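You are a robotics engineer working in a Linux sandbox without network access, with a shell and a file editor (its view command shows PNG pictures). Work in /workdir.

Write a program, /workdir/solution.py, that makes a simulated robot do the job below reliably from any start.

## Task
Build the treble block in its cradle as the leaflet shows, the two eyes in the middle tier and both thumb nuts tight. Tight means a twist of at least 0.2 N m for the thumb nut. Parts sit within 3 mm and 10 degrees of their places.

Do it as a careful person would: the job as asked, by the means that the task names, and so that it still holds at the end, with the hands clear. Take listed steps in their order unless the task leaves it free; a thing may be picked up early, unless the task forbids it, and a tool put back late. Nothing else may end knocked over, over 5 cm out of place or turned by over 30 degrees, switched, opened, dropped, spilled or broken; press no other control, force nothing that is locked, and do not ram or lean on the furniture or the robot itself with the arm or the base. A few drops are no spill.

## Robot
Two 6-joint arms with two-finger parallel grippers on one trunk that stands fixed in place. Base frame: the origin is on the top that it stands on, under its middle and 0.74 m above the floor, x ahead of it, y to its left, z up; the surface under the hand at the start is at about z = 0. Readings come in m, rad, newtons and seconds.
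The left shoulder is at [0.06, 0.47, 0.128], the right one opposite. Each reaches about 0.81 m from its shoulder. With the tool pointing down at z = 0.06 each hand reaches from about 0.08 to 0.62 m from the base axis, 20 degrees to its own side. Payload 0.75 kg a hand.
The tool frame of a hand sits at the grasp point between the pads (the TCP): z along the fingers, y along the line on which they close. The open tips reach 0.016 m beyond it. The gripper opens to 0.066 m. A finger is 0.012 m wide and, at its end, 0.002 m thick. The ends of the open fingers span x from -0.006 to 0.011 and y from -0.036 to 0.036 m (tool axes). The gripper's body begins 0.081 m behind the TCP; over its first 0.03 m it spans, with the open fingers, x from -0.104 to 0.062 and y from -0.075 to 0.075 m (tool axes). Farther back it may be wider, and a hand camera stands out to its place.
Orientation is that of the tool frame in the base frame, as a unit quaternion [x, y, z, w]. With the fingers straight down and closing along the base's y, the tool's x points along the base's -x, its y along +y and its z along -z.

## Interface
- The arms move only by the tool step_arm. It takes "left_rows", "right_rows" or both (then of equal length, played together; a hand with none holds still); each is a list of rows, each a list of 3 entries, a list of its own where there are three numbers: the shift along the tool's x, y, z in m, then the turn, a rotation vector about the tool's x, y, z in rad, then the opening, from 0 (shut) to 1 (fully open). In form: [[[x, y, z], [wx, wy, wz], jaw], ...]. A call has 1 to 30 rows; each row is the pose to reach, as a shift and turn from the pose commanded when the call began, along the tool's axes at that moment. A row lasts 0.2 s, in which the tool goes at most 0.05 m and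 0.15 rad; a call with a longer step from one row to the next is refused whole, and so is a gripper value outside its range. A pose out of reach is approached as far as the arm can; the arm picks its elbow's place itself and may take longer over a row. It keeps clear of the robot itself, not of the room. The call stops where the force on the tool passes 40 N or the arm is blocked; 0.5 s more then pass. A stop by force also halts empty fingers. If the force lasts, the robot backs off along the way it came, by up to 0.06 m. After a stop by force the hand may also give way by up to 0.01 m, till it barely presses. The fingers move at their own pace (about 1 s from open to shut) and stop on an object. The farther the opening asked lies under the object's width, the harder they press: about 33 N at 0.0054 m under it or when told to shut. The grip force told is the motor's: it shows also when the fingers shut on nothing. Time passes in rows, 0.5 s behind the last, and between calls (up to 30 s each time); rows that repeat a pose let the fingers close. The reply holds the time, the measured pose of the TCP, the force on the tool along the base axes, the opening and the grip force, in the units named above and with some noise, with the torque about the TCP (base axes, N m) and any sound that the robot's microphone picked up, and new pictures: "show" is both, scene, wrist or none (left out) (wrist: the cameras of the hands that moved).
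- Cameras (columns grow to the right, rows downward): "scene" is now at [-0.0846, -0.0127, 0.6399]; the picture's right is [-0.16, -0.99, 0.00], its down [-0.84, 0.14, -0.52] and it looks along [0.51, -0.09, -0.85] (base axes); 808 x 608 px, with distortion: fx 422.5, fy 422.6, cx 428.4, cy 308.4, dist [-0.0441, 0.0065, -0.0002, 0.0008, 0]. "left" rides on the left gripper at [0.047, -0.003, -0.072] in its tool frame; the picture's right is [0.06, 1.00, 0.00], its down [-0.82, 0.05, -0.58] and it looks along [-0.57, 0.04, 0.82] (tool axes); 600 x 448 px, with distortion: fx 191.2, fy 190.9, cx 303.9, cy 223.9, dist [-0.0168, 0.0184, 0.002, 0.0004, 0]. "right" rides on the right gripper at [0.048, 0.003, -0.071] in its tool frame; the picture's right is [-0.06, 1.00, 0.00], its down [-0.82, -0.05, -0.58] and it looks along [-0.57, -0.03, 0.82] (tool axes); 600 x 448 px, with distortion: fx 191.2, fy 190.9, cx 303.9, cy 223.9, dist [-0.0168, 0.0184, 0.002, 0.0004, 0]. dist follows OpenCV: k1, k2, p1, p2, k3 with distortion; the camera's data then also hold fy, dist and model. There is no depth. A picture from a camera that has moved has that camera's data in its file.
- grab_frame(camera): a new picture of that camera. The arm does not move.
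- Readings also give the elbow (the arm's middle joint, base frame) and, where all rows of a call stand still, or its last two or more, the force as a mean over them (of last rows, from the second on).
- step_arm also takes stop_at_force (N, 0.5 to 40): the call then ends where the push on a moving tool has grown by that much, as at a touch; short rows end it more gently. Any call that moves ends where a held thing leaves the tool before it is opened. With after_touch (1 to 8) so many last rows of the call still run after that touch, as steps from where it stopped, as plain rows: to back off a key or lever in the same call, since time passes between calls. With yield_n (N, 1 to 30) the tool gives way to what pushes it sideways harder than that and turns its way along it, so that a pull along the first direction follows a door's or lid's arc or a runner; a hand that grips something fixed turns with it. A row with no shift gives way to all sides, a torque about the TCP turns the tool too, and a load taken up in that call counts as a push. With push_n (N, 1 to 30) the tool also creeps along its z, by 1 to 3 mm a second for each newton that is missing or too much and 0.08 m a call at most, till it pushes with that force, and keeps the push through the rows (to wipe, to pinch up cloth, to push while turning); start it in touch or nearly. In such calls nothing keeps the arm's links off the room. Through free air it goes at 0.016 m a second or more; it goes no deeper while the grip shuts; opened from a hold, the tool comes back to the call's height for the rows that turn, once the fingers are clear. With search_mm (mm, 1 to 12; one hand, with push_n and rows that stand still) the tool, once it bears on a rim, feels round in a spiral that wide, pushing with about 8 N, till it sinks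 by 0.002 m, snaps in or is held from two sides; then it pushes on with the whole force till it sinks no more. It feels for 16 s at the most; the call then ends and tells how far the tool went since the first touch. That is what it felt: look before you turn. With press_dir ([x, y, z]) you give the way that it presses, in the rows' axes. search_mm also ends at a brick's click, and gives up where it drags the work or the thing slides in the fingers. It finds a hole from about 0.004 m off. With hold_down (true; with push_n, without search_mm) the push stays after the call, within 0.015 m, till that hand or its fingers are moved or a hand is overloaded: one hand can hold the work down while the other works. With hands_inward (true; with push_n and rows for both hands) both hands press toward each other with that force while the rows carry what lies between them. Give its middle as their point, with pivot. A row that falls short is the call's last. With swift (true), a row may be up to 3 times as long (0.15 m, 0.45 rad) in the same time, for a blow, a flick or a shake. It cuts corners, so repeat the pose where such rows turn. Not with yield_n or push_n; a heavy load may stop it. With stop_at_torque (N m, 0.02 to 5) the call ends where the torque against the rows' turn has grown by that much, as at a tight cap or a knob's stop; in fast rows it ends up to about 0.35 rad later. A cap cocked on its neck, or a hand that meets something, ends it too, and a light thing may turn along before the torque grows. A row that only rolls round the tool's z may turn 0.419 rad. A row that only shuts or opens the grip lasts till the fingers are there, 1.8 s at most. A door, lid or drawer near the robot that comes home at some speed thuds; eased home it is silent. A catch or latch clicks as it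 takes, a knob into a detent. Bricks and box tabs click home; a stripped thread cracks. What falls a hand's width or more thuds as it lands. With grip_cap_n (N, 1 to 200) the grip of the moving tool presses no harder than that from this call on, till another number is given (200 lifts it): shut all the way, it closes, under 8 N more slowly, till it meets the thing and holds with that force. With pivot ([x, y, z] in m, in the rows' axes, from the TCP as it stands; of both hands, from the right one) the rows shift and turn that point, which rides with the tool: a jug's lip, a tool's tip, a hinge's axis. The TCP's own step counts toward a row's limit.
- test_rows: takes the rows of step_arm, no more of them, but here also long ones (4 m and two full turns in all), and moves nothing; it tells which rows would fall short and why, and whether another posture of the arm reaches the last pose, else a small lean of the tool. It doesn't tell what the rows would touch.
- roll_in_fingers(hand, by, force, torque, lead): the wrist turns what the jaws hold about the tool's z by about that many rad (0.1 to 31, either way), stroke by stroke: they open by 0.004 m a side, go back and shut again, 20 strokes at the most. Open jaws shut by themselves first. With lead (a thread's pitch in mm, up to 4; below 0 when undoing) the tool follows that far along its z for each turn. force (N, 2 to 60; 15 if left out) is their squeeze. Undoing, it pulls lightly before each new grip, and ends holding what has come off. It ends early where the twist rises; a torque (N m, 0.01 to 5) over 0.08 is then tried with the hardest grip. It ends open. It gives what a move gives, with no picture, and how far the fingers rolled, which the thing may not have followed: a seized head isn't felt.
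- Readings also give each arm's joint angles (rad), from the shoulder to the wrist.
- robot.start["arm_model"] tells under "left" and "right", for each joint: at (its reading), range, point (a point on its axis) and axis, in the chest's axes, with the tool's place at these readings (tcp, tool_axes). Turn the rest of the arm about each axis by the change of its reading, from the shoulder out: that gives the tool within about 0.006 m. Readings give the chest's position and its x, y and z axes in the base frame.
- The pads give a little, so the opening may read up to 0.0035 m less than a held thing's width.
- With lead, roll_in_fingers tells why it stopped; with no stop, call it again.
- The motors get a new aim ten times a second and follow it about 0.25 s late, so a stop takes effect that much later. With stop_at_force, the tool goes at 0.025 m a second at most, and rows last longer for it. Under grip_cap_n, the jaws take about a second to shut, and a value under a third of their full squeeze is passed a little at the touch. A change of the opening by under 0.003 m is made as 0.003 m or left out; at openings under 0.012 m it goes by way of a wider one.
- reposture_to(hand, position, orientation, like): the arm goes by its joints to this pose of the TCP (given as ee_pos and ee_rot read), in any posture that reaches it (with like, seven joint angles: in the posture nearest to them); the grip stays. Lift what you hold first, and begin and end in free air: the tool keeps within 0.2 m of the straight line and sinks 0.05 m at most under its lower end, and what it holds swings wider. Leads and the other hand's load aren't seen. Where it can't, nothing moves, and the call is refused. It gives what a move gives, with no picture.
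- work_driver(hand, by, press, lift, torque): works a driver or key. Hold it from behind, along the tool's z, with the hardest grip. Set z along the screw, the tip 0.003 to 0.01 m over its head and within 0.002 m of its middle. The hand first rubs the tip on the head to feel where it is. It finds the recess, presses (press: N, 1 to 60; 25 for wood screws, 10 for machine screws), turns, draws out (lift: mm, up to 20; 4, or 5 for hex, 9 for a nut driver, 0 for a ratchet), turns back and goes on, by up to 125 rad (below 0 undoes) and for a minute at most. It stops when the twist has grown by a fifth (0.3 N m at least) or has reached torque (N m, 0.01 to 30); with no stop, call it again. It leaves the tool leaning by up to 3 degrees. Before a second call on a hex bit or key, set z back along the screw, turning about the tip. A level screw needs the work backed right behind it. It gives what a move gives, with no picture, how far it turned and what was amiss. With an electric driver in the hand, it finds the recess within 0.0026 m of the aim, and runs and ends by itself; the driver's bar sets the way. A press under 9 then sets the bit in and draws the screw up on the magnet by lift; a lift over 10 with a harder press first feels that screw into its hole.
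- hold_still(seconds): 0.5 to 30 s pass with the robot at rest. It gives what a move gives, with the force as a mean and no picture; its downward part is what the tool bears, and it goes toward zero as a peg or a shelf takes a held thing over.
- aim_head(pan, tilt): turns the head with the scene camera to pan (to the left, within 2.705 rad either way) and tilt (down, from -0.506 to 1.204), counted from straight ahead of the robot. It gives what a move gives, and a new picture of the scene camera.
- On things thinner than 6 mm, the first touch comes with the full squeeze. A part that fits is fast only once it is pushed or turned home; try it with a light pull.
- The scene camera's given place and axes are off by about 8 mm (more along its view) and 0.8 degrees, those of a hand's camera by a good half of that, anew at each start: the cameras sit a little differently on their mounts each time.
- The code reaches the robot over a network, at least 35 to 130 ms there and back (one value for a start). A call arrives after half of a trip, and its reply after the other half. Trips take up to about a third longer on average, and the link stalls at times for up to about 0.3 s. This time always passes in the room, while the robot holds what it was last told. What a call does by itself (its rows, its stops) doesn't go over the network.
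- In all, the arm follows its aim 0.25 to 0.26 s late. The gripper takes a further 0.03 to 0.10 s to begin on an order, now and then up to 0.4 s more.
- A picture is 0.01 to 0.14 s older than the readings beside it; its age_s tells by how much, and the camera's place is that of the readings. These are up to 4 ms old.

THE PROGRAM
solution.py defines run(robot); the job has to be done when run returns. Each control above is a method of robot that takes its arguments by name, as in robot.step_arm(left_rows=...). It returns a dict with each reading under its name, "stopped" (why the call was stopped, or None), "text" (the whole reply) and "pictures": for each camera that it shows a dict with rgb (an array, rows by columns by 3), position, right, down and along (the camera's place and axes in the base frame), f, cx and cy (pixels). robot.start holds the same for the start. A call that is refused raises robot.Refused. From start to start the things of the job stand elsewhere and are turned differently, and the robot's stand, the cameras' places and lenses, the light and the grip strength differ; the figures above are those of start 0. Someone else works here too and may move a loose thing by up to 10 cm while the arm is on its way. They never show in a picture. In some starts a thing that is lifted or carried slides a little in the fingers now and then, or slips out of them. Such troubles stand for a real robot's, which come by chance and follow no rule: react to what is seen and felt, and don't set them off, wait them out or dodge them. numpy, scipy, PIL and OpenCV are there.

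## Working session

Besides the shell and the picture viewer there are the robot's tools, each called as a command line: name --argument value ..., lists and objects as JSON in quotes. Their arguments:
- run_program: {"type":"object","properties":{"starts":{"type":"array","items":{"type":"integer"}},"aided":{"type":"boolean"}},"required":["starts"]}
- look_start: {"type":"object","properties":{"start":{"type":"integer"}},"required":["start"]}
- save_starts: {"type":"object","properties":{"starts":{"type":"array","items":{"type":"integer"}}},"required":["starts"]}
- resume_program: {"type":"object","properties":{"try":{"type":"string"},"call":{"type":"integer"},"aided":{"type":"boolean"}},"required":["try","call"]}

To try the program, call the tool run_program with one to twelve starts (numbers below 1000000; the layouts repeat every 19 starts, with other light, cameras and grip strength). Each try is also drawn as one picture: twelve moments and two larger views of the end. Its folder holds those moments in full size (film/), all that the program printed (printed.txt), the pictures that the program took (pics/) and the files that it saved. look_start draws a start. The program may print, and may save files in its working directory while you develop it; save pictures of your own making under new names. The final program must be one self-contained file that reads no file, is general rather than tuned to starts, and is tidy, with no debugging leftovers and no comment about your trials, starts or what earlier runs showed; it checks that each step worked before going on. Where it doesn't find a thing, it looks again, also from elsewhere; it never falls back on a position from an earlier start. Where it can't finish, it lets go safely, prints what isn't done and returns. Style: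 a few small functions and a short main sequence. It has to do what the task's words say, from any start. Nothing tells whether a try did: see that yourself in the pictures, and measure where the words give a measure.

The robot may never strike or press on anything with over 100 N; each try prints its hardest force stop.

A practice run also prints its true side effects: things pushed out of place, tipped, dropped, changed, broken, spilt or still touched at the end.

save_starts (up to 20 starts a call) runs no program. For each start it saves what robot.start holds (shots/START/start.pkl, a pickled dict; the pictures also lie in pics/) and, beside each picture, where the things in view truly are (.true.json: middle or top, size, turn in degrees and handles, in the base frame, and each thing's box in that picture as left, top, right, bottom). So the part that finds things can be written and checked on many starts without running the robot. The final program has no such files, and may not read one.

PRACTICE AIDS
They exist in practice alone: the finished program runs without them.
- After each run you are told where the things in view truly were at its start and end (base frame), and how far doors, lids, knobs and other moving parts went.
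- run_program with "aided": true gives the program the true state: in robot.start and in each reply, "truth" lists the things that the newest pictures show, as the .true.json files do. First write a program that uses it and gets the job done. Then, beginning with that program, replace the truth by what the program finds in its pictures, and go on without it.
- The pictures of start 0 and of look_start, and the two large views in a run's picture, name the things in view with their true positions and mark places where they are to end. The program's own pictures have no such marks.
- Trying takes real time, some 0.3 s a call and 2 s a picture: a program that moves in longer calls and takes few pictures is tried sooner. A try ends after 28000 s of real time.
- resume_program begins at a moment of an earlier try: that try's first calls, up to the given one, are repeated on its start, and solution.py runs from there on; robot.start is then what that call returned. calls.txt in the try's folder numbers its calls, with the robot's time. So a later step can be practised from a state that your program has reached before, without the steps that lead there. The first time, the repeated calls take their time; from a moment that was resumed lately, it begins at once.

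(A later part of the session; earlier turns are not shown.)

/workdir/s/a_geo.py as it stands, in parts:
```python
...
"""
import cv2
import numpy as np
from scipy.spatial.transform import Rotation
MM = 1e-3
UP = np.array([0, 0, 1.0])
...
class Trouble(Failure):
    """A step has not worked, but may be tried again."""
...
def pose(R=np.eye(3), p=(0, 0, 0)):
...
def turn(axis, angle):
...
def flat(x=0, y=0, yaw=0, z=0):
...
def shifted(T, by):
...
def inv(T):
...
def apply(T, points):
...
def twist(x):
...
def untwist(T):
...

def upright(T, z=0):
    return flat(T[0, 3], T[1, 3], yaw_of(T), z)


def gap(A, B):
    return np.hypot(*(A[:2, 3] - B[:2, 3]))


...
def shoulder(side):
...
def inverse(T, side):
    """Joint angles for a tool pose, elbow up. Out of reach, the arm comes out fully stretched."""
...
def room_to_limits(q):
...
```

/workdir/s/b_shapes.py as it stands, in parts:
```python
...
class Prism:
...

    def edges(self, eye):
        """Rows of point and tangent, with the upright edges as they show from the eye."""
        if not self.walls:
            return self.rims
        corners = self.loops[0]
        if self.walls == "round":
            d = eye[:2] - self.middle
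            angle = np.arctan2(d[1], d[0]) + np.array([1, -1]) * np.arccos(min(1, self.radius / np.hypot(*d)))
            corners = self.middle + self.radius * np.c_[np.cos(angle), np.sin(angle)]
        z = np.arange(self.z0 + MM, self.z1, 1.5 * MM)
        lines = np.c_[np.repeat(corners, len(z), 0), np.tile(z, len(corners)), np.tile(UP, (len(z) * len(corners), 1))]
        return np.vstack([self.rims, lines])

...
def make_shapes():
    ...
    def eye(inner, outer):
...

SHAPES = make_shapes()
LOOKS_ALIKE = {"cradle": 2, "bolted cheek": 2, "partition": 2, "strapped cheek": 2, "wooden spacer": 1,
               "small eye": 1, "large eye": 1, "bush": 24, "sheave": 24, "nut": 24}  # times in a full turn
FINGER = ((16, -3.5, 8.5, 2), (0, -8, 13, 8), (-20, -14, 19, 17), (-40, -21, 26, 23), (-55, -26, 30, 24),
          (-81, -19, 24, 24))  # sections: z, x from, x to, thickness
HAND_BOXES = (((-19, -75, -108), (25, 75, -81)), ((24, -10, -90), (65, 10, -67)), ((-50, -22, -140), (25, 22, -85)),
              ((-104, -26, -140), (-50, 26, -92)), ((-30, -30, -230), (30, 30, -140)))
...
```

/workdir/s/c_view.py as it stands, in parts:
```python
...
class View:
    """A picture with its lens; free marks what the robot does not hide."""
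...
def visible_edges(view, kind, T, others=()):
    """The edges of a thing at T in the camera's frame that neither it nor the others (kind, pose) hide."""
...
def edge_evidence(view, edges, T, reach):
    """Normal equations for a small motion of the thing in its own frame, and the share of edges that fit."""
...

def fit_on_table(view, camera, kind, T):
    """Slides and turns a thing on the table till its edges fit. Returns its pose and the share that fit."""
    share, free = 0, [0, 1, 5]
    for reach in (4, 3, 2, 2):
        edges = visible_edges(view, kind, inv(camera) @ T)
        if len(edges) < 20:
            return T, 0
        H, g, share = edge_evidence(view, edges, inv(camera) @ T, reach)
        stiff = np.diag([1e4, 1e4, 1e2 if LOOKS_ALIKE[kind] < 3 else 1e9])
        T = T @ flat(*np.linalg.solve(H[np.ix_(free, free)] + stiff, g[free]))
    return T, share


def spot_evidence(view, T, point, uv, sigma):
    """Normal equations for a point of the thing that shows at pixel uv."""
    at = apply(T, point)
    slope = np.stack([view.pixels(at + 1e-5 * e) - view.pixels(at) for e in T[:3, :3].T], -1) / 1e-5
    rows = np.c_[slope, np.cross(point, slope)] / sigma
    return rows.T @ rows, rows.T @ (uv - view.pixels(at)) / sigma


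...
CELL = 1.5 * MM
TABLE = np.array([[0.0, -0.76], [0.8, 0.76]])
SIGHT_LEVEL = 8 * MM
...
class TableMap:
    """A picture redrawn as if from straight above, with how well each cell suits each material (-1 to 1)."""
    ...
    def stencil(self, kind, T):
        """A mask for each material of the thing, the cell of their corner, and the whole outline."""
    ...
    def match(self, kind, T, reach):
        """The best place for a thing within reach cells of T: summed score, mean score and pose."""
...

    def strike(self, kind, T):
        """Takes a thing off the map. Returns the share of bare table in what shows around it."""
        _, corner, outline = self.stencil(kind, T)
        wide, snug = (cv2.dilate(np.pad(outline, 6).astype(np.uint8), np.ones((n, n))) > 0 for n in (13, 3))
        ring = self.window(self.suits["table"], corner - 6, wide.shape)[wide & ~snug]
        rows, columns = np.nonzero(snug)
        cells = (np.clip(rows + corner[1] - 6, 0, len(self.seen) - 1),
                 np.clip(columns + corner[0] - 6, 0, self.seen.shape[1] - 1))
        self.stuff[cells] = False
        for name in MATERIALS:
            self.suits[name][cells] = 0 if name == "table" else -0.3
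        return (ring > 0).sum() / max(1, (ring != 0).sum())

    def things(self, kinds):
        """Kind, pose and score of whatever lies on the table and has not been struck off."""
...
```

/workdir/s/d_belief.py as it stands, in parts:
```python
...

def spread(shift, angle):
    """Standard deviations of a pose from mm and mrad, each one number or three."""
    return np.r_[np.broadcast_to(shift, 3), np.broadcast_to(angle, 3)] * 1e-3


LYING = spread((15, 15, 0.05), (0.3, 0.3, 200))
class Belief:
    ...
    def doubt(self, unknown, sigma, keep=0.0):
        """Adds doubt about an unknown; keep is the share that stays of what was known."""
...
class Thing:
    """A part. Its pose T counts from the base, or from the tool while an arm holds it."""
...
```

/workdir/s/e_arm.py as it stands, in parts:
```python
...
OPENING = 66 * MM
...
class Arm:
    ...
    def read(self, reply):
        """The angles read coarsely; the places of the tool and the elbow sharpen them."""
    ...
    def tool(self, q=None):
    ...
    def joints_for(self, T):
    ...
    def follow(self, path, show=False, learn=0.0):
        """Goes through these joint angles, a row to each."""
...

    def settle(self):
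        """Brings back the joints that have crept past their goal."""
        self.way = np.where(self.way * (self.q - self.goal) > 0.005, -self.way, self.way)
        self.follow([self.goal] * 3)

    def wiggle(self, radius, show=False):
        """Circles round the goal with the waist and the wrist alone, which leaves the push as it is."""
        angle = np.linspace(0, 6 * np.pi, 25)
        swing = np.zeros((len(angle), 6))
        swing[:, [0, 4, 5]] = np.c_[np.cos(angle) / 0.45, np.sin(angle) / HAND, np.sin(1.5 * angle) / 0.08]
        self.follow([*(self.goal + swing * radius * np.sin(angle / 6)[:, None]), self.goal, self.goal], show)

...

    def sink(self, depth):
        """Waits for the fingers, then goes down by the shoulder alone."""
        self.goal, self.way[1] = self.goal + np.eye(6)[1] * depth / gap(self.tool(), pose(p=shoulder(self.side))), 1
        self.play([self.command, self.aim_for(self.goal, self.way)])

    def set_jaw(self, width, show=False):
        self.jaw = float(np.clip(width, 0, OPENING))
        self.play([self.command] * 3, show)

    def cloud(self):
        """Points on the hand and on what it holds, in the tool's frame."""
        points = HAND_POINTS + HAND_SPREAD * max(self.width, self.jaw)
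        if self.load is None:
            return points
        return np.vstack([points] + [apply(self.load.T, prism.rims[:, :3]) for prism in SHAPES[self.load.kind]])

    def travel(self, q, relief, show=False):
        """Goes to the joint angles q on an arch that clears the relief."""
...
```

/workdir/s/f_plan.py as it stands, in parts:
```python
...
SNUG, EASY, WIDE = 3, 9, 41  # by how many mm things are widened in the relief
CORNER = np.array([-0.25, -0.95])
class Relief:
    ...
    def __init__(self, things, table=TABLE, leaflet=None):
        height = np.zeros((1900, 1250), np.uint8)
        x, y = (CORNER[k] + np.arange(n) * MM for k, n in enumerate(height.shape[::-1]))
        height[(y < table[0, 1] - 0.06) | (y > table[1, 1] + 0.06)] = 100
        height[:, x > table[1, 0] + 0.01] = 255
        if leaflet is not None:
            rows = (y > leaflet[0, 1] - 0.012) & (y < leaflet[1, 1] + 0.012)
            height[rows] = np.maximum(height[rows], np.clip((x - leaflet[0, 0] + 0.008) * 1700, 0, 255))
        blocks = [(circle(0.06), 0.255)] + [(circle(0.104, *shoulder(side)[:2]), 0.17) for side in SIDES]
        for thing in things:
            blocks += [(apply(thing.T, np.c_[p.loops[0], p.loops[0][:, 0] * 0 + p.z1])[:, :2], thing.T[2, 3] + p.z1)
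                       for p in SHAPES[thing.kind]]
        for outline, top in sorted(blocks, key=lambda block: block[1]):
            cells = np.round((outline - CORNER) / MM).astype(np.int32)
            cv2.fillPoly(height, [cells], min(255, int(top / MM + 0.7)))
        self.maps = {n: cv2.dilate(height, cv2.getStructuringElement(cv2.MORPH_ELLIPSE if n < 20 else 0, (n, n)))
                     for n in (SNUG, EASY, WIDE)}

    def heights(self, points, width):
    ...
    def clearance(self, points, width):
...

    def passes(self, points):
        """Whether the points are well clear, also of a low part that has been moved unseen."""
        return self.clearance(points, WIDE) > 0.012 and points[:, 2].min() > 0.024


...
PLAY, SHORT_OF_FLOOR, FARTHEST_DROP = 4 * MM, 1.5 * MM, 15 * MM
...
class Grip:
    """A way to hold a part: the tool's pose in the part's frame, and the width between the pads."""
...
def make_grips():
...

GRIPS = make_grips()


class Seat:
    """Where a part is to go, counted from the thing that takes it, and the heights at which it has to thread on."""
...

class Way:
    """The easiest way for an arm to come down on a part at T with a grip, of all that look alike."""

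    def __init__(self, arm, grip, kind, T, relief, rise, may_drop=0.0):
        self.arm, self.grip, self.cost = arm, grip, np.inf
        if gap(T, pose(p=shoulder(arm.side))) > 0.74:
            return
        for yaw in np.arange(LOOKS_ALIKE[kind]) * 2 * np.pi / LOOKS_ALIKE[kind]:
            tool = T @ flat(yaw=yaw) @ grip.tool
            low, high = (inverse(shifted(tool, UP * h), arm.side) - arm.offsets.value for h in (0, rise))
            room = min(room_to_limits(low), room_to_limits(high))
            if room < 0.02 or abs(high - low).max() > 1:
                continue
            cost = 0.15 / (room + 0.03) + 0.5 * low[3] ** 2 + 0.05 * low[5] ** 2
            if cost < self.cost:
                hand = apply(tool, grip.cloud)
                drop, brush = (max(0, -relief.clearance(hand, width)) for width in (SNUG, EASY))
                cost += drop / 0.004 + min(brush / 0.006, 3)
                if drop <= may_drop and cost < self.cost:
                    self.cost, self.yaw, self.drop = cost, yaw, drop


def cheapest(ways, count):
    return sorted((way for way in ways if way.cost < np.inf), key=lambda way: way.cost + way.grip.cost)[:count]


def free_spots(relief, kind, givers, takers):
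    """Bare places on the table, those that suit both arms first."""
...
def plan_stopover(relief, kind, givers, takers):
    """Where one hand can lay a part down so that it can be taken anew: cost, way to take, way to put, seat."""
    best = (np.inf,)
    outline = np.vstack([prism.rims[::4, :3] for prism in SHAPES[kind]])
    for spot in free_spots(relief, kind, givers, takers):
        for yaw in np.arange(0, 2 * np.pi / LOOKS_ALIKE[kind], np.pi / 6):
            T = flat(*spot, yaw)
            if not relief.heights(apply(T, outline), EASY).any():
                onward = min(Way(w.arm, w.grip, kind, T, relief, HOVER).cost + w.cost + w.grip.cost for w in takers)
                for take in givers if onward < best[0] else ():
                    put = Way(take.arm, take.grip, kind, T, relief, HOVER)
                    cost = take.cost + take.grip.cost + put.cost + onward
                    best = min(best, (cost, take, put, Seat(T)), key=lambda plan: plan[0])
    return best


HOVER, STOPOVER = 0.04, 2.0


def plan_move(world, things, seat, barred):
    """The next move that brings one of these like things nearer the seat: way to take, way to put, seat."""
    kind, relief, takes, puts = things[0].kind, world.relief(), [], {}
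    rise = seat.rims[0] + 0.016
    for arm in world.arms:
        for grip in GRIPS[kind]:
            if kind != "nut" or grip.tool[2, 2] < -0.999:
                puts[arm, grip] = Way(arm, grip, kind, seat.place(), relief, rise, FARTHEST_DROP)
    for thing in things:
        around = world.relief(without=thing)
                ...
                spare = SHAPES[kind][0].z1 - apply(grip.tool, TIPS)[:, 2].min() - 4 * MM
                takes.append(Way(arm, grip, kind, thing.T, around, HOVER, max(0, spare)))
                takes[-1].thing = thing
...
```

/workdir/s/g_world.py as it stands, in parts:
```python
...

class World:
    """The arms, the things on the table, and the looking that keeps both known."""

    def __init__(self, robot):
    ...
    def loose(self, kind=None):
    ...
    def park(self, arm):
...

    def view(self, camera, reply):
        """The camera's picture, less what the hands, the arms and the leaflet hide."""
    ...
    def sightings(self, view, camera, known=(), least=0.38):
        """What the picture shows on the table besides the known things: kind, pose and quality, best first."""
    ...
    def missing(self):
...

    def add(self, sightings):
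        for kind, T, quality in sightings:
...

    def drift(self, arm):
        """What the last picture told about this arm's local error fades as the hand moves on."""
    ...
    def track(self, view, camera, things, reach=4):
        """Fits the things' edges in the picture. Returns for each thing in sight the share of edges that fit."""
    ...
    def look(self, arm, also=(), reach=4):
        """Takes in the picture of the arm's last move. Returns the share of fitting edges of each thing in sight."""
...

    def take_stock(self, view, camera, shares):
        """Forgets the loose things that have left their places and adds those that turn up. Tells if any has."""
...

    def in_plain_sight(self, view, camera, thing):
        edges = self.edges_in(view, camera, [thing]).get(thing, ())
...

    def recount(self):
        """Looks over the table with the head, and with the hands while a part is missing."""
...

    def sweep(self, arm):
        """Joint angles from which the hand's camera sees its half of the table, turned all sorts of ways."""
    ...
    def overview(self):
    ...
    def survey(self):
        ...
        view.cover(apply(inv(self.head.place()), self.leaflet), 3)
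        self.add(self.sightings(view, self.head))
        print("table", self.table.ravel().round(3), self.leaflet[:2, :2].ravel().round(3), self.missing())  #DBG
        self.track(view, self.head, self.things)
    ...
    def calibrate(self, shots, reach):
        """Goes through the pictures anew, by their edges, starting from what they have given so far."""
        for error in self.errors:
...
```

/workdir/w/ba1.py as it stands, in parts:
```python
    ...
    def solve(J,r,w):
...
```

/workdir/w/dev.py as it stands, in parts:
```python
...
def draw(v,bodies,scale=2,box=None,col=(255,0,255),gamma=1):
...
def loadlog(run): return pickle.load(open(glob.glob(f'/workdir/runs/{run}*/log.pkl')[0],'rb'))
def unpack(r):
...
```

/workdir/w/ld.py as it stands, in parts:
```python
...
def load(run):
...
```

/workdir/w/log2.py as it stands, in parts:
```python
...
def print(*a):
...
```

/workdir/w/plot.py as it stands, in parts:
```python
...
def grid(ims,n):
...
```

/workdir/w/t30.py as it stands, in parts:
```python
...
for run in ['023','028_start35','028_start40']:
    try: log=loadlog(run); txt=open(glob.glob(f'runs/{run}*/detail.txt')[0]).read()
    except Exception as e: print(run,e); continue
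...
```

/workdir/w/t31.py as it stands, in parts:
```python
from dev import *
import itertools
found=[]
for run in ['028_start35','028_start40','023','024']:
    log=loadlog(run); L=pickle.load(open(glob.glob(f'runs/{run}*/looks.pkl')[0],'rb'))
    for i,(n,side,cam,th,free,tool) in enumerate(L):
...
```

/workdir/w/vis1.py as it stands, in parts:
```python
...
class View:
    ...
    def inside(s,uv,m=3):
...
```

View /workdir/w/a.png

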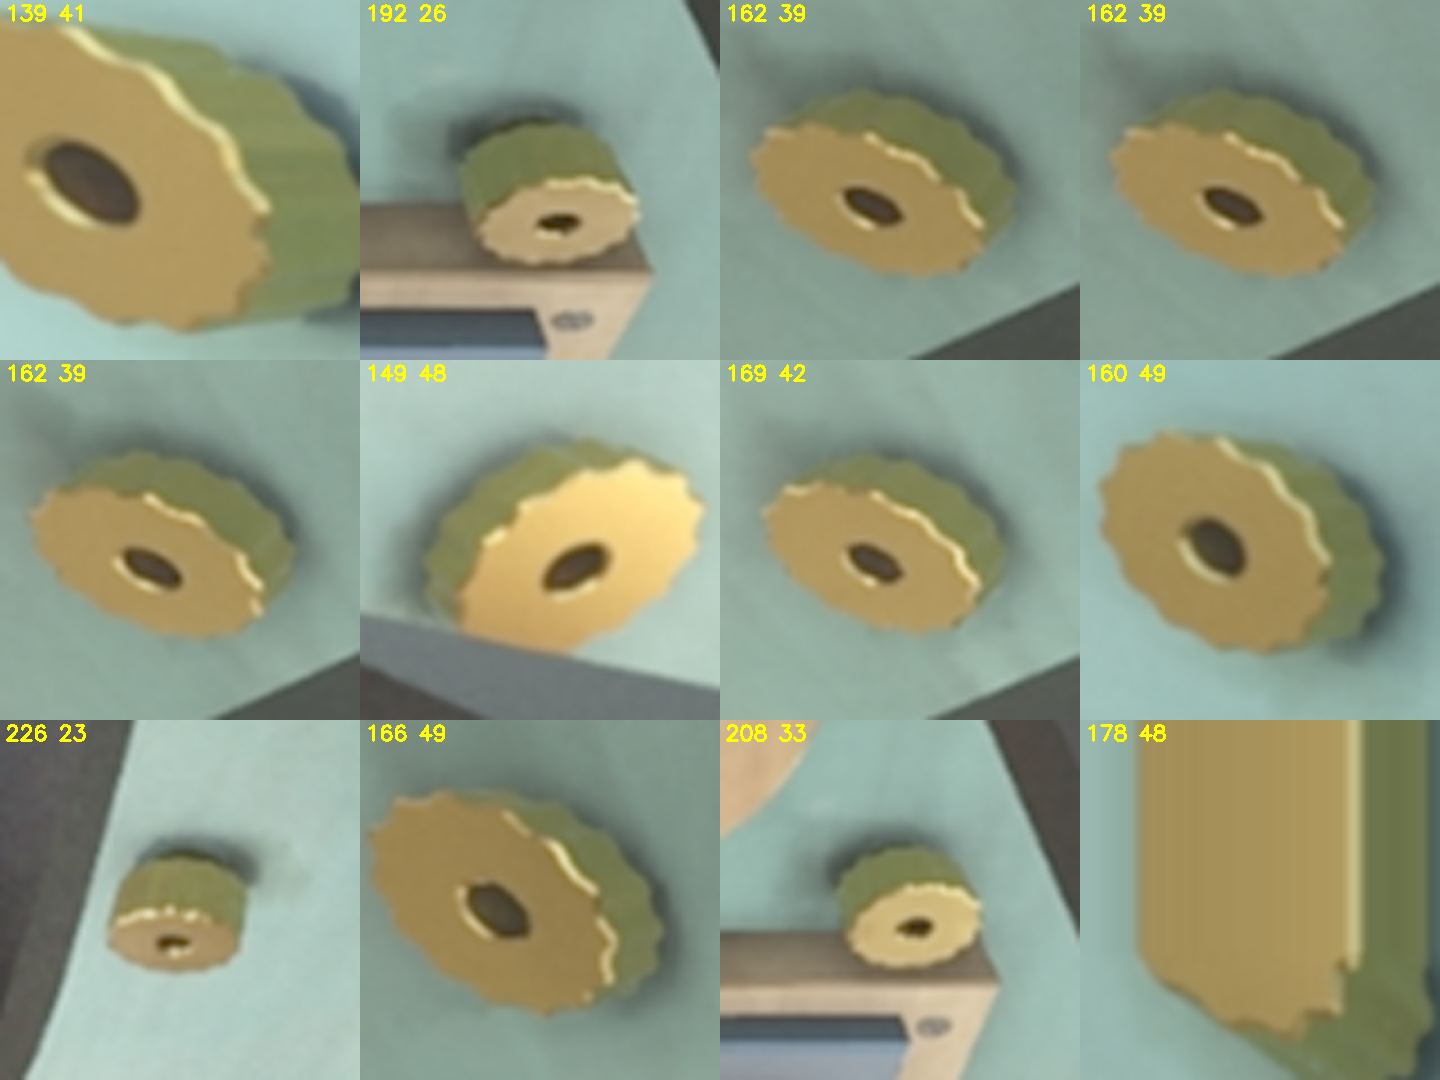

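```bash
cd /workdir && rm -rf /tmp/s_bak2 && cp -r s /tmp/s_bak2 && python3 - <<'E'
import re
def sub(f,a,b,n=1):
    s=open(f).read(); assert s.count(a)>=1,(f,a); assert n==0 or s.count(a)==n,(f,a,s.count(a)); open(f,'w').write(s.replace(a,b))
# ---- shapes
f='s/b_shapes.py'
sub(f,'''    def edges(self, eye):''','''    def outline(self):
        """The outer loop at the top, then at the foot."""
        return np.vstack([np.c_[self.loops[0], np.full(len(self.loops[0]), z)] for z in (self.z1, self.z0)])

    def edges(self, eye):''')
sub(f,'''SHAPES = make_shapes()
''','''SHAPES = make_shapes()
HULLS = {kind: np.vstack([prism.outline() for prism in prisms]) for kind, prisms in SHAPES.items()}
''')
sub(f,'((-19, -75, -108), (25, 75, -81))','((-19, -75, -108), (25, 75, -77))')
# ---- arm
f='s/e_arm.py'
s=open(f).read()
a=s.index('    def settle(self):'); b=s.index('    def wiggle(')
s=s[:a]+s[b:]
a=s.index('    def sink(self'); b=s.index('    def set_jaw(')
s=s[:a]+'''    def by_shoulder(self, depth):
        return np.eye(6)[1] * depth / gap(self.tool(), pose(p=shoulder(self.side)))

    def sink(self, depth):
        """Waits for the fingers, then goes down by the shoulder alone."""
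        self.way[1] = 1
        self.follow(np.linspace(self.goal, self.goal + self.by_shoulder(depth), int(depth / (2 * MM)) + 2))

    def bear_down(self, depth):
        """Makes up for the shoulder's friction, which has left the hand this much too high."""
        self.trim[1] += self.by_shoulder(depth) * (self.way[1] > 0)
        self.sink(0)

    def is_borne(self):
        """Whether something pushes the tool up by more than the joints' friction does."""
        return self.reply[self.side + "_contact_force"][2] > 11

'''+s[b:]
s=s.replace('''        return np.vstack([points] + [apply(self.load.T, prism.rims[:, :3]) for prism in SHAPES[self.load.kind]])''','''        return np.vstack([points] + [apply(self.load.T, prism.rims[:, :3]) for prism in SHAPES[self.load.kind]])''')
open(f,'w').write(s)
# ---- view
f='s/c_view.py'
s=open(f).read()
a=s.index('def fit_on_table('); b=s.index('def spot_evidence(')
s=s[:a]+'''def fit_edges(view, kind, T, give, reaches, others=()):
    """Moves a thing in the camera's frame, by about give at a time, till its edges fit. Returns pose and share."""
    share, give = 0, give * [1, 1, 1, 1, 1, LOOKS_ALIKE[kind] < 3] + 1e-6
    for reach in reaches:
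        edges = visible_edges(view, kind, T, others)
        if len(edges) < 20:
            return T, 0
        H, g, share = edge_evidence(view, edges, T, reach)
        T = T @ twist(np.linalg.solve(H + np.diag(give ** -2), g))
    return T, share


def fit_on_table(view, camera, kind, T):
    T, share = fit_edges(view, kind, inv(camera) @ T, spread((10, 10, 0), (0, 0, 100)), (4, 3, 2, 2))
    return upright(camera @ T), share


'''+s[b:]
s+='''
    def explain(self, things):
        """Takes known things off the map, but for the cells in which something else shows on top of them."""
        before = dict(self.suits)
        explained = np.zeros(self.seen.shape, np.uint8)
        for kind, T in things:
            masks, corner, _ = self.stencil(kind, T)
            for name, mask in masks.items():
                rows, columns = np.nonzero(cv2.dilate(np.pad(mask, 3), np.ones((7, 7))))
                cells = self.inside(rows + corner[1] - 3, columns + corner[0] - 3)
                explained[cells] |= before[name][cells] > 0
        self.suits = {name: np.where(explained, np.minimum(suit, 0), suit) for name, suit in before.items()}

    def blobs(self, kind):
        """The middles of the patches that have the colour and about the size of this kind of part, best first."""
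        main = max(SHAPES[kind], key=lambda prism: prism.radius)
        suits = np.max([self.suits[name] for name in (main.top, main.side) if name], 0)
        cells = cv2.morphologyEx((suits > 0.3).astype(np.uint8), cv2.MORPH_OPEN, np.ones((3, 3)))
        _, _, stats, middles = cv2.connectedComponentsWithStats(cv2.morphologyEx(cells, cv2.MORPH_CLOSE, np.ones((5, 5))))
        size = stats[1:, cv2.CC_STAT_AREA] / cv2.contourArea((main.loops[0] / CELL).astype(np.float32))
        return [np.r_[TABLE[0] + middles[1 + k] * CELL, SIGHT_LEVEL] for k in np.argsort(abs(np.log(size))) if size[k] > 0.25]
'''
s=s.replace('''        cells = (np.clip(rows + corner[1] - 6, 0, len(self.seen) - 1),
                 np.clip(columns + corner[0] - 6, 0, self.seen.shape[1] - 1))
''','''        cells = self.inside(rows + corner[1] - 6, columns + corner[0] - 6)
''')
s=s.replace('''    def strike(self, kind, T):''','''    def inside(self, rows, columns):
        return np.clip(rows, 0, len(self.seen) - 1), np.clip(columns, 0, self.seen.shape[1] - 1)

    def strike(self, kind, T):''')
open(f,'w').write(s)
# spread moves to geo
s=open('s/d_belief.py').read(); a=s.index('def spread('); b=s.index('LYING =')
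sp=s[a:b]; open('s/d_belief.py','w').write(s[:a]+s[b:])
sub('s/a_geo.py','def gap(A, B):',sp+'def gap(A, B):')
sub('s/a_geo.py','def upright(T, z=0):','def tilt_of(T):\n    return np.arccos(np.clip(T[2, 2], -1, 1))\n\n\ndef upright(T, z=0):')
# ---- plan
f='s/f_plan.py'
sub(f,'''            blocks += [(apply(thing.T, np.c_[p.loops[0], p.loops[0][:, 0] * 0 + p.z1])[:, :2], thing.T[2, 3] + p.z1)
                       for p in SHAPES[thing.kind]]
        for outline, top in sorted(blocks, key=lambda block: block[1]):
            cells = np.round((outline - CORNER) / MM).astype(np.int32)
            cv2.fillPoly(height, [cells], min(255, int(top / MM + 0.7)))
''','''            for points in (apply(thing.T, prism.outline()) for prism in SHAPES[thing.kind]):
                hull = cv2.convexHull(points[:, :2].astype(np.float32))[:, 0]
                blocks.append((hull if tilt_of(thing.T) > 0.1 else points[:len(points) // 2, :2], points[:, 2].max()))
        for outline, top in sorted(blocks, key=lambda block: block[1]):
            cells = np.round((outline - CORNER) / MM).astype(np.int32)
            cv2.fillPoly(height, [cells], min(255, int(top / MM + 0.7)))
''')
sub(f,'''    def passes(self, points):''','''    def rest(self, points, eye, spot):
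        """The shift that lays these points, which lie round the origin, on the relief where the eye sees the spot."""
        shift = spot
        for _ in range(3):
            height = np.percentile(self.heights(points + shift, SNUG) - points[:, 2], 70)
            shift = eye + (spot - eye) * (max(height, -points[:, 2].min()) - eye[2]) / (spot[2] - eye[2])
        return shift

    def passes(self, points):''')
E
sed -n 1,20p s/d_belief.py
```

```text
# ---------------------------------------------------------------- what is known, and how well

LYING = spread((15, 15, 0.05), (0.3, 0.3, 200))


class Belief:
    """A Kalman filter over poses and joint errors, six numbers to each unknown."""

    def __init__(self):
        self.unknowns, self.P = [], np.zeros((0, 0))

    def slot(self, unknown):
        k = 6 * self.unknowns.index(unknown)
        return slice(k, k + 6)

    def doubt(self, unknown, sigma, keep=0.0):
        """Adds doubt about an unknown; keep is the share that stays of what was known."""
        if unknown not in self.unknowns:
            self.unknowns.append(unknown)
```

```bash
cd /workdir && python3 - <<'E'
def sub(f,a,b,n=1):
    s=open(f).read(); assert s.count(a)>=1,(f,a); assert n==0 or s.count(a)==n,(f,a,s.count(a)); open(f,'w').write(s.replace(a,b))
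def cut(f,a,b,new):
    s=open(f).read(); i=s.index(a); j=s.index(b,i) if b else len(s); open(f,'w').write(s[:i]+new+s[j:])
f='s/b_shapes.py'
sub(f,'''    def outline(self):
        """The outer loop at the top, then at the foot."""
        return np.vstack([np.c_[self.loops[0], np.full(len(self.loops[0]), z)] for z in (self.z1, self.z0)])
''','''    def outline(self, scale=1.0):
        """The outer loop at the top, then at the foot."""
        loop = self.middle + (self.loops[0] - self.middle) * scale
        return np.vstack([np.c_[loop, np.full(len(loop), z)] for z in (self.z1, self.z0)])
''')
sub(f,'''HULLS = {kind: np.vstack([prism.outline() for prism in prisms]) for kind, prisms in SHAPES.items()}
''','''BODIES = {kind: np.vstack([prism.outline(scale) for prism in prisms for scale in (1, 0.7, 0.35)])
          for kind, prisms in SHAPES.items()}
ONE_WAY_UP = ("bolted cheek", "strapped cheek", "nut")
''')
f='s/f_plan.py'
cut(f,'    def rest(self, points, eye, spot):','    def passes(','''    def meets(self, eye, spot):
        """Where the line of sight to a spot on the table comes close over the relief."""
        ray = np.linspace(eye, spot, 200)
        return ray[np.argmax(ray[:, 2] <= self.heights(ray, SNUG) + SIGHT_LEVEL + 1e-6)]

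    def rests(self, points):
        """By how much these points would rise to lie on the table, on what is under most of them, or on all."""
        heights = self.heights(points, SNUG)
        rises = np.array([0, np.median(heights), (heights - points[:, 2]).max() + points[:, 2].min()])
        return rises[np.unique(np.round(rises / 0.008), return_index=True)[1]] - points[:, 2].min()

''')
cut(f,'class Way:','def cheapest(','''class Way:
    """The easiest way for an arm to come down on a part at T with a grip, of the turns that look alike."""

    def __init__(self, arm, grip, alike, T, relief, rise, may_drop=0.0):
        self.arm, self.grip, self.cost = arm, grip, np.inf
        if gap(T, pose(p=shoulder(arm.side))) > 0.74:
            return
        for yaw in np.arange(alike) * 2 * np.pi / alike:
            tool = T @ flat(yaw=yaw) @ grip.tool
            low, high = (inverse(shifted(tool, UP * h), arm.side) - arm.offsets.value for h in (0, rise))
            room = min(room_to_limits(low), room_to_limits(high))
            if room < 0.02 or abs(high - low).max() > 1:
                continue
            stretch = max(0, 1 - high[2]) / 0.12  # near full stretch the shoulder's friction spoils a descent
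            cost = 0.15 / (room + 0.03) + stretch ** 2 + 0.5 * low[3] ** 2 + 0.05 * low[5] ** 2
            if cost < self.cost:
                hand = apply(tool, grip.cloud)
                drop, brush = (max(0, -relief.clearance(hand, width)) for width in (SNUG, EASY))
                cost += drop / 0.004 + min(brush / 0.006, 3)
                if drop <= may_drop and cost < self.cost:
                    self.cost, self.yaw, self.drop, self.tool = cost, yaw, drop, shifted(tool, UP * drop)


''')
s=open(f).read()
s=s.replace('Way(w.arm, w.grip, kind, T,','Way(w.arm, w.grip, alike, T,').replace('Way(take.arm, take.grip, kind, T,','Way(take.arm, take.grip, alike, T,')
s=s.replace('Way(arm, grip, kind, seat.place()','Way(arm, grip, LOOKS_ALIKE[kind], seat.place()').replace('Way(arm, grip, kind, thing.T','Way(arm, grip, LOOKS_ALIKE[kind], thing.T')
s=s.replace('''    best = (np.inf,)
    outline =''','''    best, alike = (np.inf,), LOOKS_ALIKE[kind]
    outline =''').replace('2 * np.pi / LOOKS_ALIKE[kind], np.pi / 6)','2 * np.pi / alike, np.pi / 6)')
s=s.replace('''GRIPS = make_grips()
''','''GRIPS = make_grips()
PEEKS = [Grip(58, lean, 10, z=50) for lean in (-25, -5)]
''')
s=s.replace('''HOVER, STOPOVER = 0.04, 2.0
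''','''def plan_righting(world, thing):
    """How to take a part that has fallen over, and set it down rolled back so far that it drops upright."""
    kind, relief, best = thing.kind, world.relief(without=thing), (np.inf,)
    body, yaw = apply(thing.T, BODIES[kind]), np.arctan2(*thing.T[1::-1, 2])
    across = body @ turn(2, yaw)[:, 1]
    middle = sum(body[abs(across - end) < 0.3 * MM].mean(0) for end in (across.min(), across.max())) / 2
    bed = flat(*middle[:2], yaw, max(body[:, 2].min(), middle[2] - 0.01))
    for arm, lean, about, roll in itertools.product(world.arms, (-35, -5, 40), (0, np.pi), np.radians((-75, 0, 75))):
        grip = Grip(np.ptp(across) / MM, lean, yaw=about)
        grip.tool = inv(thing.T) @ bed @ grip.tool
        take, rolled = Way(arm, grip, 1, thing.T, relief, HOVER, 3 * MM), pose(turn(1, roll)) @ inv(bed) @ thing.T
        take.thing, tilt = thing, tilt_of(rolled)
        lowest = apply(rolled, BODIES[kind])[:, 2].min(), apply(rolled @ grip.tool, grip.cloud)[:, 2].min() - MM
        if take.cost < np.inf and grip.width < OPENING - PLAY and lowest[0] - lowest[1] < 5 * MM:
            cost = take.cost + 8 * (tilt if kind in ONE_WAY_UP else min(tilt, np.pi - tilt))
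            for spot, heading in itertools.product(free_spots(relief, kind, [take], [take]), np.arange(8) * np.pi / 4):
                T = flat(*spot, heading, -min(lowest)) @ rolled
                put = Way(arm, grip, 1, T, relief, HOVER)
                best = min(best, (cost + put.cost, take, put, Seat(T, rims=())), key=lambda plan: plan[0])
    if best[0] == np.inf:
        raise Trouble(f"no way was found to set the {kind} upright")
    print("plan righting", kind, "%.1f" % best[0], best[1].arm.side, "w %.0f tilt %.0f -> %.0f" % (best[1].grip.width / MM, np.degrees(tilt_of(thing.T)), np.degrees(tilt_of(best[3].T))), "take %.1f put %.1f" % (best[1].cost, best[2].cost))  #DBG
    return best[1:]


HOVER, STOPOVER = 0.04, 2.0
''')
open(f,'w').write(s)
sub('s/a_geo.py','import cv2\n','import itertools\n\nimport cv2\n')

f='s/g_world.py'
sub(f,'''

class World:''','''

def attitudes(kind):
    """Rotations spread evenly over all the ways in which a part may lie."""
    for k, up in enumerate(np.linspace(1, -1, 120)):
        if up > -0.15 or kind == "nut":
            for spin in np.arange(0, 2 * np.pi / LOOKS_ALIKE[kind], 0.3):
                yield turn(2, 2.4 * k) @ turn(1, np.arccos(up)) @ turn(2, spin)


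class World:''')
sub(f,'''    def view(self, camera, reply):''','''    def make_room(self, arm):
        for other in self.arms:
            if other is not arm:
                self.park(other)

    def view(self, camera, reply):''')
cut(f,'    def add(self, sightings):','    def drift(','''    def add(self, kind, T, sigma=LYING):
        self.things.append(Thing(kind, T))
        self.belief.doubt(self.things[-1], sigma)

''')
cut(f,'    def take_stock(','    def in_plain_sight(','''    def forget_moved(self, view, camera, shares):
        """Forgets the loose things that are gone from their places, or show up nearby. Tells if there are any."""
        unseen = [thing for thing in self.loose() if shares.get(thing, 0) < 0.3]
        gone = [thing for thing in unseen if thing in shares and self.in_plain_sight(view, camera, thing)]
        for kind, T, quality in self.sightings(view, camera, self.things):
            if quality > 1.3 and kind not in self.missing() + [thing.kind for thing in gone]:
                gone += [thing for thing in unseen if thing.kind == kind and 0.015 < gap(T, thing.T) < 0.12][:1]
        gone and print("gone", [(t.kind, t.T[:2, 3].round(3), shares.get(t)) for t in gone])  #DBG
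        self.things = [thing for thing in self.things if thing not in gone]
        return bool(gone)

''')
cut(f,'    def recount(self):','    def sweep(','''    def views(self, first):
        """Pictures of the table, one after the other: the first arm's last one, the head's, and a sweep of each hand."""
        if first:
            shares = self.look(first)
            yield first.view, first.camera, shares
        view = self.overview()
        yield view, self.head, self.track(view, self.head, self.loose())
        for arm in self.arms:
            for q in self.sweep(arm):
                self.make_room(arm)
                arm.travel(q, self.relief(), show=True)
                shares = self.look(arm)
                yield arm.view, arm.camera, shares

    def recount(self, first=None):
        """Checks where things are, and goes on looking while a part is missing."""
        tried = []
        for view, camera, shares in self.views(first):
            self.forget_moved(view, camera, shares)
            if self.missing():
                table, relief = self.unexplained(view, camera), self.relief()
                for kind in self.missing():
                    spots = [relief.meets(table.eye, blob) for blob in table.blobs(kind)]
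                    spots = [s for s in spots if all(k != kind or np.linalg.norm(s - t) > 0.02 for k, t in tried)]
                    for spot in spots[:2]:
                        if kind in self.missing():
                            tried.append((kind, spot))
                            self.examine(kind, spot)
            if not self.missing():
                return

    def unexplained(self, view, camera):
        table = TableMap(view, camera.place(), self.table)
        table.explain([(thing.kind, thing.place()) for thing in self.things])
        return table

    def examine(self, kind, spot):
        """Looks closely at a spot where a part may lie any way up, and adds the part if it is there."""
        relief = self.relief()
        ways = [Way(arm, grip, 1, flat(*spot[:2], yaw, spot[2]), relief, 0, 0.12)
                for arm in self.arms for grip in PEEKS for yaw in np.arange(4) * np.pi / 2]
        print("examine", kind, spot.round(3))  #DBG
        for way in cheapest(ways, 2):
            arm, arm.jaw = way.arm, OPENING
            self.make_room(arm)
            arm.travel(arm.joints_for(way.tool), relief, show=True)
            self.look(arm)
            table = self.unexplained(arm.view, arm.camera)
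            spots = [relief.meets(table.eye, blob) for blob in table.blobs(kind)]
            spots = [other for other in spots if np.hypot(*(other - spot)[:2]) < 0.05]
            if not spots or self.adopt(arm, table, kind, self.likely_poses(table, relief, kind, spots[0])):
                return

    @staticmethod
    def likely_poses(table, relief, kind, spot):
        """The poses of a part at this spot that suit the colours best."""
        middle, fits = (BODIES[kind].min(0) + BODIES[kind].max(0)) / 2, []
        for R in attitudes(kind):
            T = pose(R, spot - R @ middle)
            for rise in relief.rests(apply(T, BODIES[kind][::2])):
                along = (spot - table.eye) * rise / (spot - table.eye)[2]
                if spot[2] + rise < table.eye[2] - 0.05:
                    fits.append(table.match(kind, shifted(T, along), np.array([8, 8])))
        return [T for _, _, T in sorted(fits, key=lambda fit: -fit[0] * max(fit[1], 0))[:30]]

    def adopt(self, arm, table, kind, starts):
        """Fits a part's edges from each of these poses, and adds it where it fits best. Tells if it does fit."""
        camera, relief, fits = arm.camera.place(), self.relief(), [(0, None)]
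        others = [(thing.kind, inv(camera) @ thing.T) for thing in self.things if gap(thing.T, starts[0]) < 0.12]
        for start in starts:
            T, share = fit_edges(arm.view, kind, inv(camera) @ start, spread(3, 100), (8, 6, 4, 3, 2, 2), others)
            body, colour = apply(camera @ T, BODIES[kind]), table.match(kind, camera @ T, np.array([1, 1]))[1]
            if body[:, 2].min() > -5 * MM and relief.clearance(body, EASY) < 5 * MM and share > 0.5:
                fits.append((share + colour / 2, camera @ T))
        quality, T = max(fits, key=lambda fit: fit[0])
        print("adopt", kind, "%.2f" % quality, T is not None and (T[:3, 3].round(3), "tilt %.0f" % np.degrees(tilt_of(T))))  #DBG
        if quality < 0.7:
            return False
        if T[2, 2] < 0 and kind not in ONE_WAY_UP:
            T = T @ pose(turn(0, np.pi), UP * BODIES[kind][:, 2].max())
        if tilt_of(T) < 0.08 and T[2, 3] < 5 * MM:
            self.add(kind, upright(T))
        else:
            self.add(kind, T, spread(3, 80))
        self.track(arm.view, arm.camera, self.things[-1:])
        return True

''')
sub(f,'''        self.add(self.sightings(view, self.head))
''','''        for kind, T, _ in self.sightings(view, self.head):
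            if kind in self.missing() and all(gap(T, thing.T) > 0.015 for thing in self.things):
                self.add(kind, T)
''')
E
cat > w/t32.py <<'E'
"""offline test of examine's fitting on logged looks: t32.py RUN [idx:kind ...]"""
from dev import *
import io,contextlib,re
run=sys.argv[1]; log=loadlog(run); L=pickle.load(open(glob.glob(f'runs/{run}*/looks.pkl')[0],'rb'))
class Cam:
    arm=None
    def __init__(s,T): s.T=T
    def place(s): return s.T
class A: pass
jobs=[a.split(':') for a in sys.argv[2:]]
if not jobs:
    kind=None; fresh=False
    for l in open(glob.glob(f'runs/{run}*/detail.txt')[0]):
        m=re.match(r'\[\d+ L-?\d+\] plan ([a-z ]+) \d',l)
        if m: kind=m[1]; fresh=True
        m=re.match(r'\[\d+ L(\d+)\] +pick',l)
        if m and fresh: jobs.append((m[1],kind)); fresh=False
ims=[]
for i,kind in jobs:
    n,side,cam,th,free,tool=L[int(i)]; a=A(); a.view=View(unpack(log[n][2])['pictures'][side]); a.view.free=cv2.imdecode(free,0); a.camera=Cam(cam)
    w=World.__new__(World); w.table=TABLE; w.leaflet=None; w.things=[Thing(k,T) for k,T,s,h,b in th]
    near=[t for t in w.things if t.kind==kind and gap(t.T,tool)<.06]; was=min(near,key=lambda t:gap(t.T,tool)) if near else None
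    if was: w.things.remove(was)
    got=[]; w.add=lambda k,T,s=None:got.append(T); w.track=lambda *x:0
    t0=time.time(); table=w.unexplained(a.view,a.camera); relief=w.relief()
    spots=[relief.meets(table.eye,b) for b in table.blobs(kind)]; allspots=spots; spots=[s for s in spots if np.hypot(*(s[:2]-tool[:2,3]))<.07]
    with contextlib.redirect_stdout(io.StringIO()) as f:
        if spots: w.adopt(a,table,kind,w.likely_poses(table,relief,kind,spots[0]))
    print(i,kind,'blobs',len(allspots),len(spots),f.getvalue().strip().replace('array',''),'err',(untwist(inv(was.T)@got[0])*1e3).round(0) if got and was else None,'%.1fs'%(time.time()-t0),flush=True)
    im=draw(a.view,[(kind,inv(cam)@T) for T in got],1.3,(150,50,450,330),gamma=.7); cv2.putText(im,str(i),(5,20),0,.7,(0,255,255),2); ims.append(im)
cv2.imwrite('w/a.png',grid(ims,min(5,len(ims))))
E
python3 w/t32.py 028_start35
```

```text
0 bolted cheek blobs 1 1 adopt bolted cheek 1.06 (([ 0.43 ,  0.164, -0.001]), 'tilt 0') err [-0. -0. -0.  0. -0.  6.] 2.6s
9 wooden spacer blobs 1 1 adopt wooden spacer 1.36 (([ 0.229,  0.266, -0.002]), 'tilt 7') err [ -2.   1.  -2.  67. 112.  -9.] 1.3s
17 wooden spacer blobs 1 1 adopt wooden spacer 1.44 (([ 0.281, -0.021,  0.   ]), 'tilt 1') err [  0.  -0.  -0.   0.  -0. -16.] 1.2s
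27 bush blobs 3 1 adopt bush 0.89 (([ 0.369, -0.229,  0.008]), 'tilt 96') err [  -8.   -2.    7. -223. 1453.  240.] 0.4s
34 sheave blobs 1 1 adopt sheave 1.42 (([ 0.232, -0.21 ,  0.   ]), 'tilt 1') err [ 0. -0. -0.  0.  0.  0.] 0.4s
41 partition blobs 1 1 adopt partition 1.45 (([ 0.424, -0.303, -0.   ]), 'tilt 1') err [-0. -0. -0.  0. -0. -3.] 1.4s
49 small eye blobs 3 1 adopt small eye 1.32 (([ 0.118,  0.212, -0.   ]), 'tilt 3') err [-0.  1.  0.  0. -0. -3.] 2.2s
53 small eye blobs 2 1 adopt small eye 1.36 (([ 0.114,  0.186, -0.   ]), 'tilt 4') err [-1.  1.  0. -0. -0.  1.] 2.0s
60 large eye blobs 6 2 adopt large eye 0.00 False err None 2.3s
69 bush blobs 1 1 adopt bush 1.28 (([ 0.171, -0.352, -0.003]), 'tilt 2') err [0. 0. 0. 0. 0. 1.] 0.4s
73 bush blobs 1 1 adopt bush 0.98 (([ 0.183, -0.366,  0.011]), 'tilt 97') err [  -6.   -5.    9. -287. 1438.  352.] 0.3s
78 bush blobs 1 1 adopt bush 1.31 (([ 0.171, -0.361,  0.008]), 'tilt 88') err [  -7.    7.    8.  655. 1430. -580.] 0.3s
83 bush blobs 1 1 adopt bush 1.35 (([ 0.173, -0.363,  0.008]), 'tilt 88') err [  -6.    4.    8.  581. 1446. -606.] 0.3s
86 bush blobs 1 1 adopt bush 1.34 (([ 0.173, -0.363,  0.008]), 'tilt 88') err [  -8.    5.    8.  581. 1466. -686.] 0.4s
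89 bush blobs 1 1 adopt bush 1.28 (([ 0.185, -0.375,  0.01 ]), 'tilt 92') err [  -7.    4.   10.  587. 1446. -617.] 0.3s
92 bush blobs 1 1 adopt bush 1.35 (([ 0.173, -0.363,  0.008]), 'tilt 88') err [  -5.    4.    8.  569. 1469. -676.] 0.3s
95 bush blobs 1 1 adopt bush 1.31 (([ 0.184, -0.375,  0.009]), 'tilt 93') err [  -8.    4.    8.  596. 1441. -626.] 0.3s
98 bush blobs 1 1 adopt bush 1.35 (([ 0.173, -0.363,  0.009]), 'tilt 88') err [  -7.    7.    9.  555. 1473. -683.] 0.3s
```

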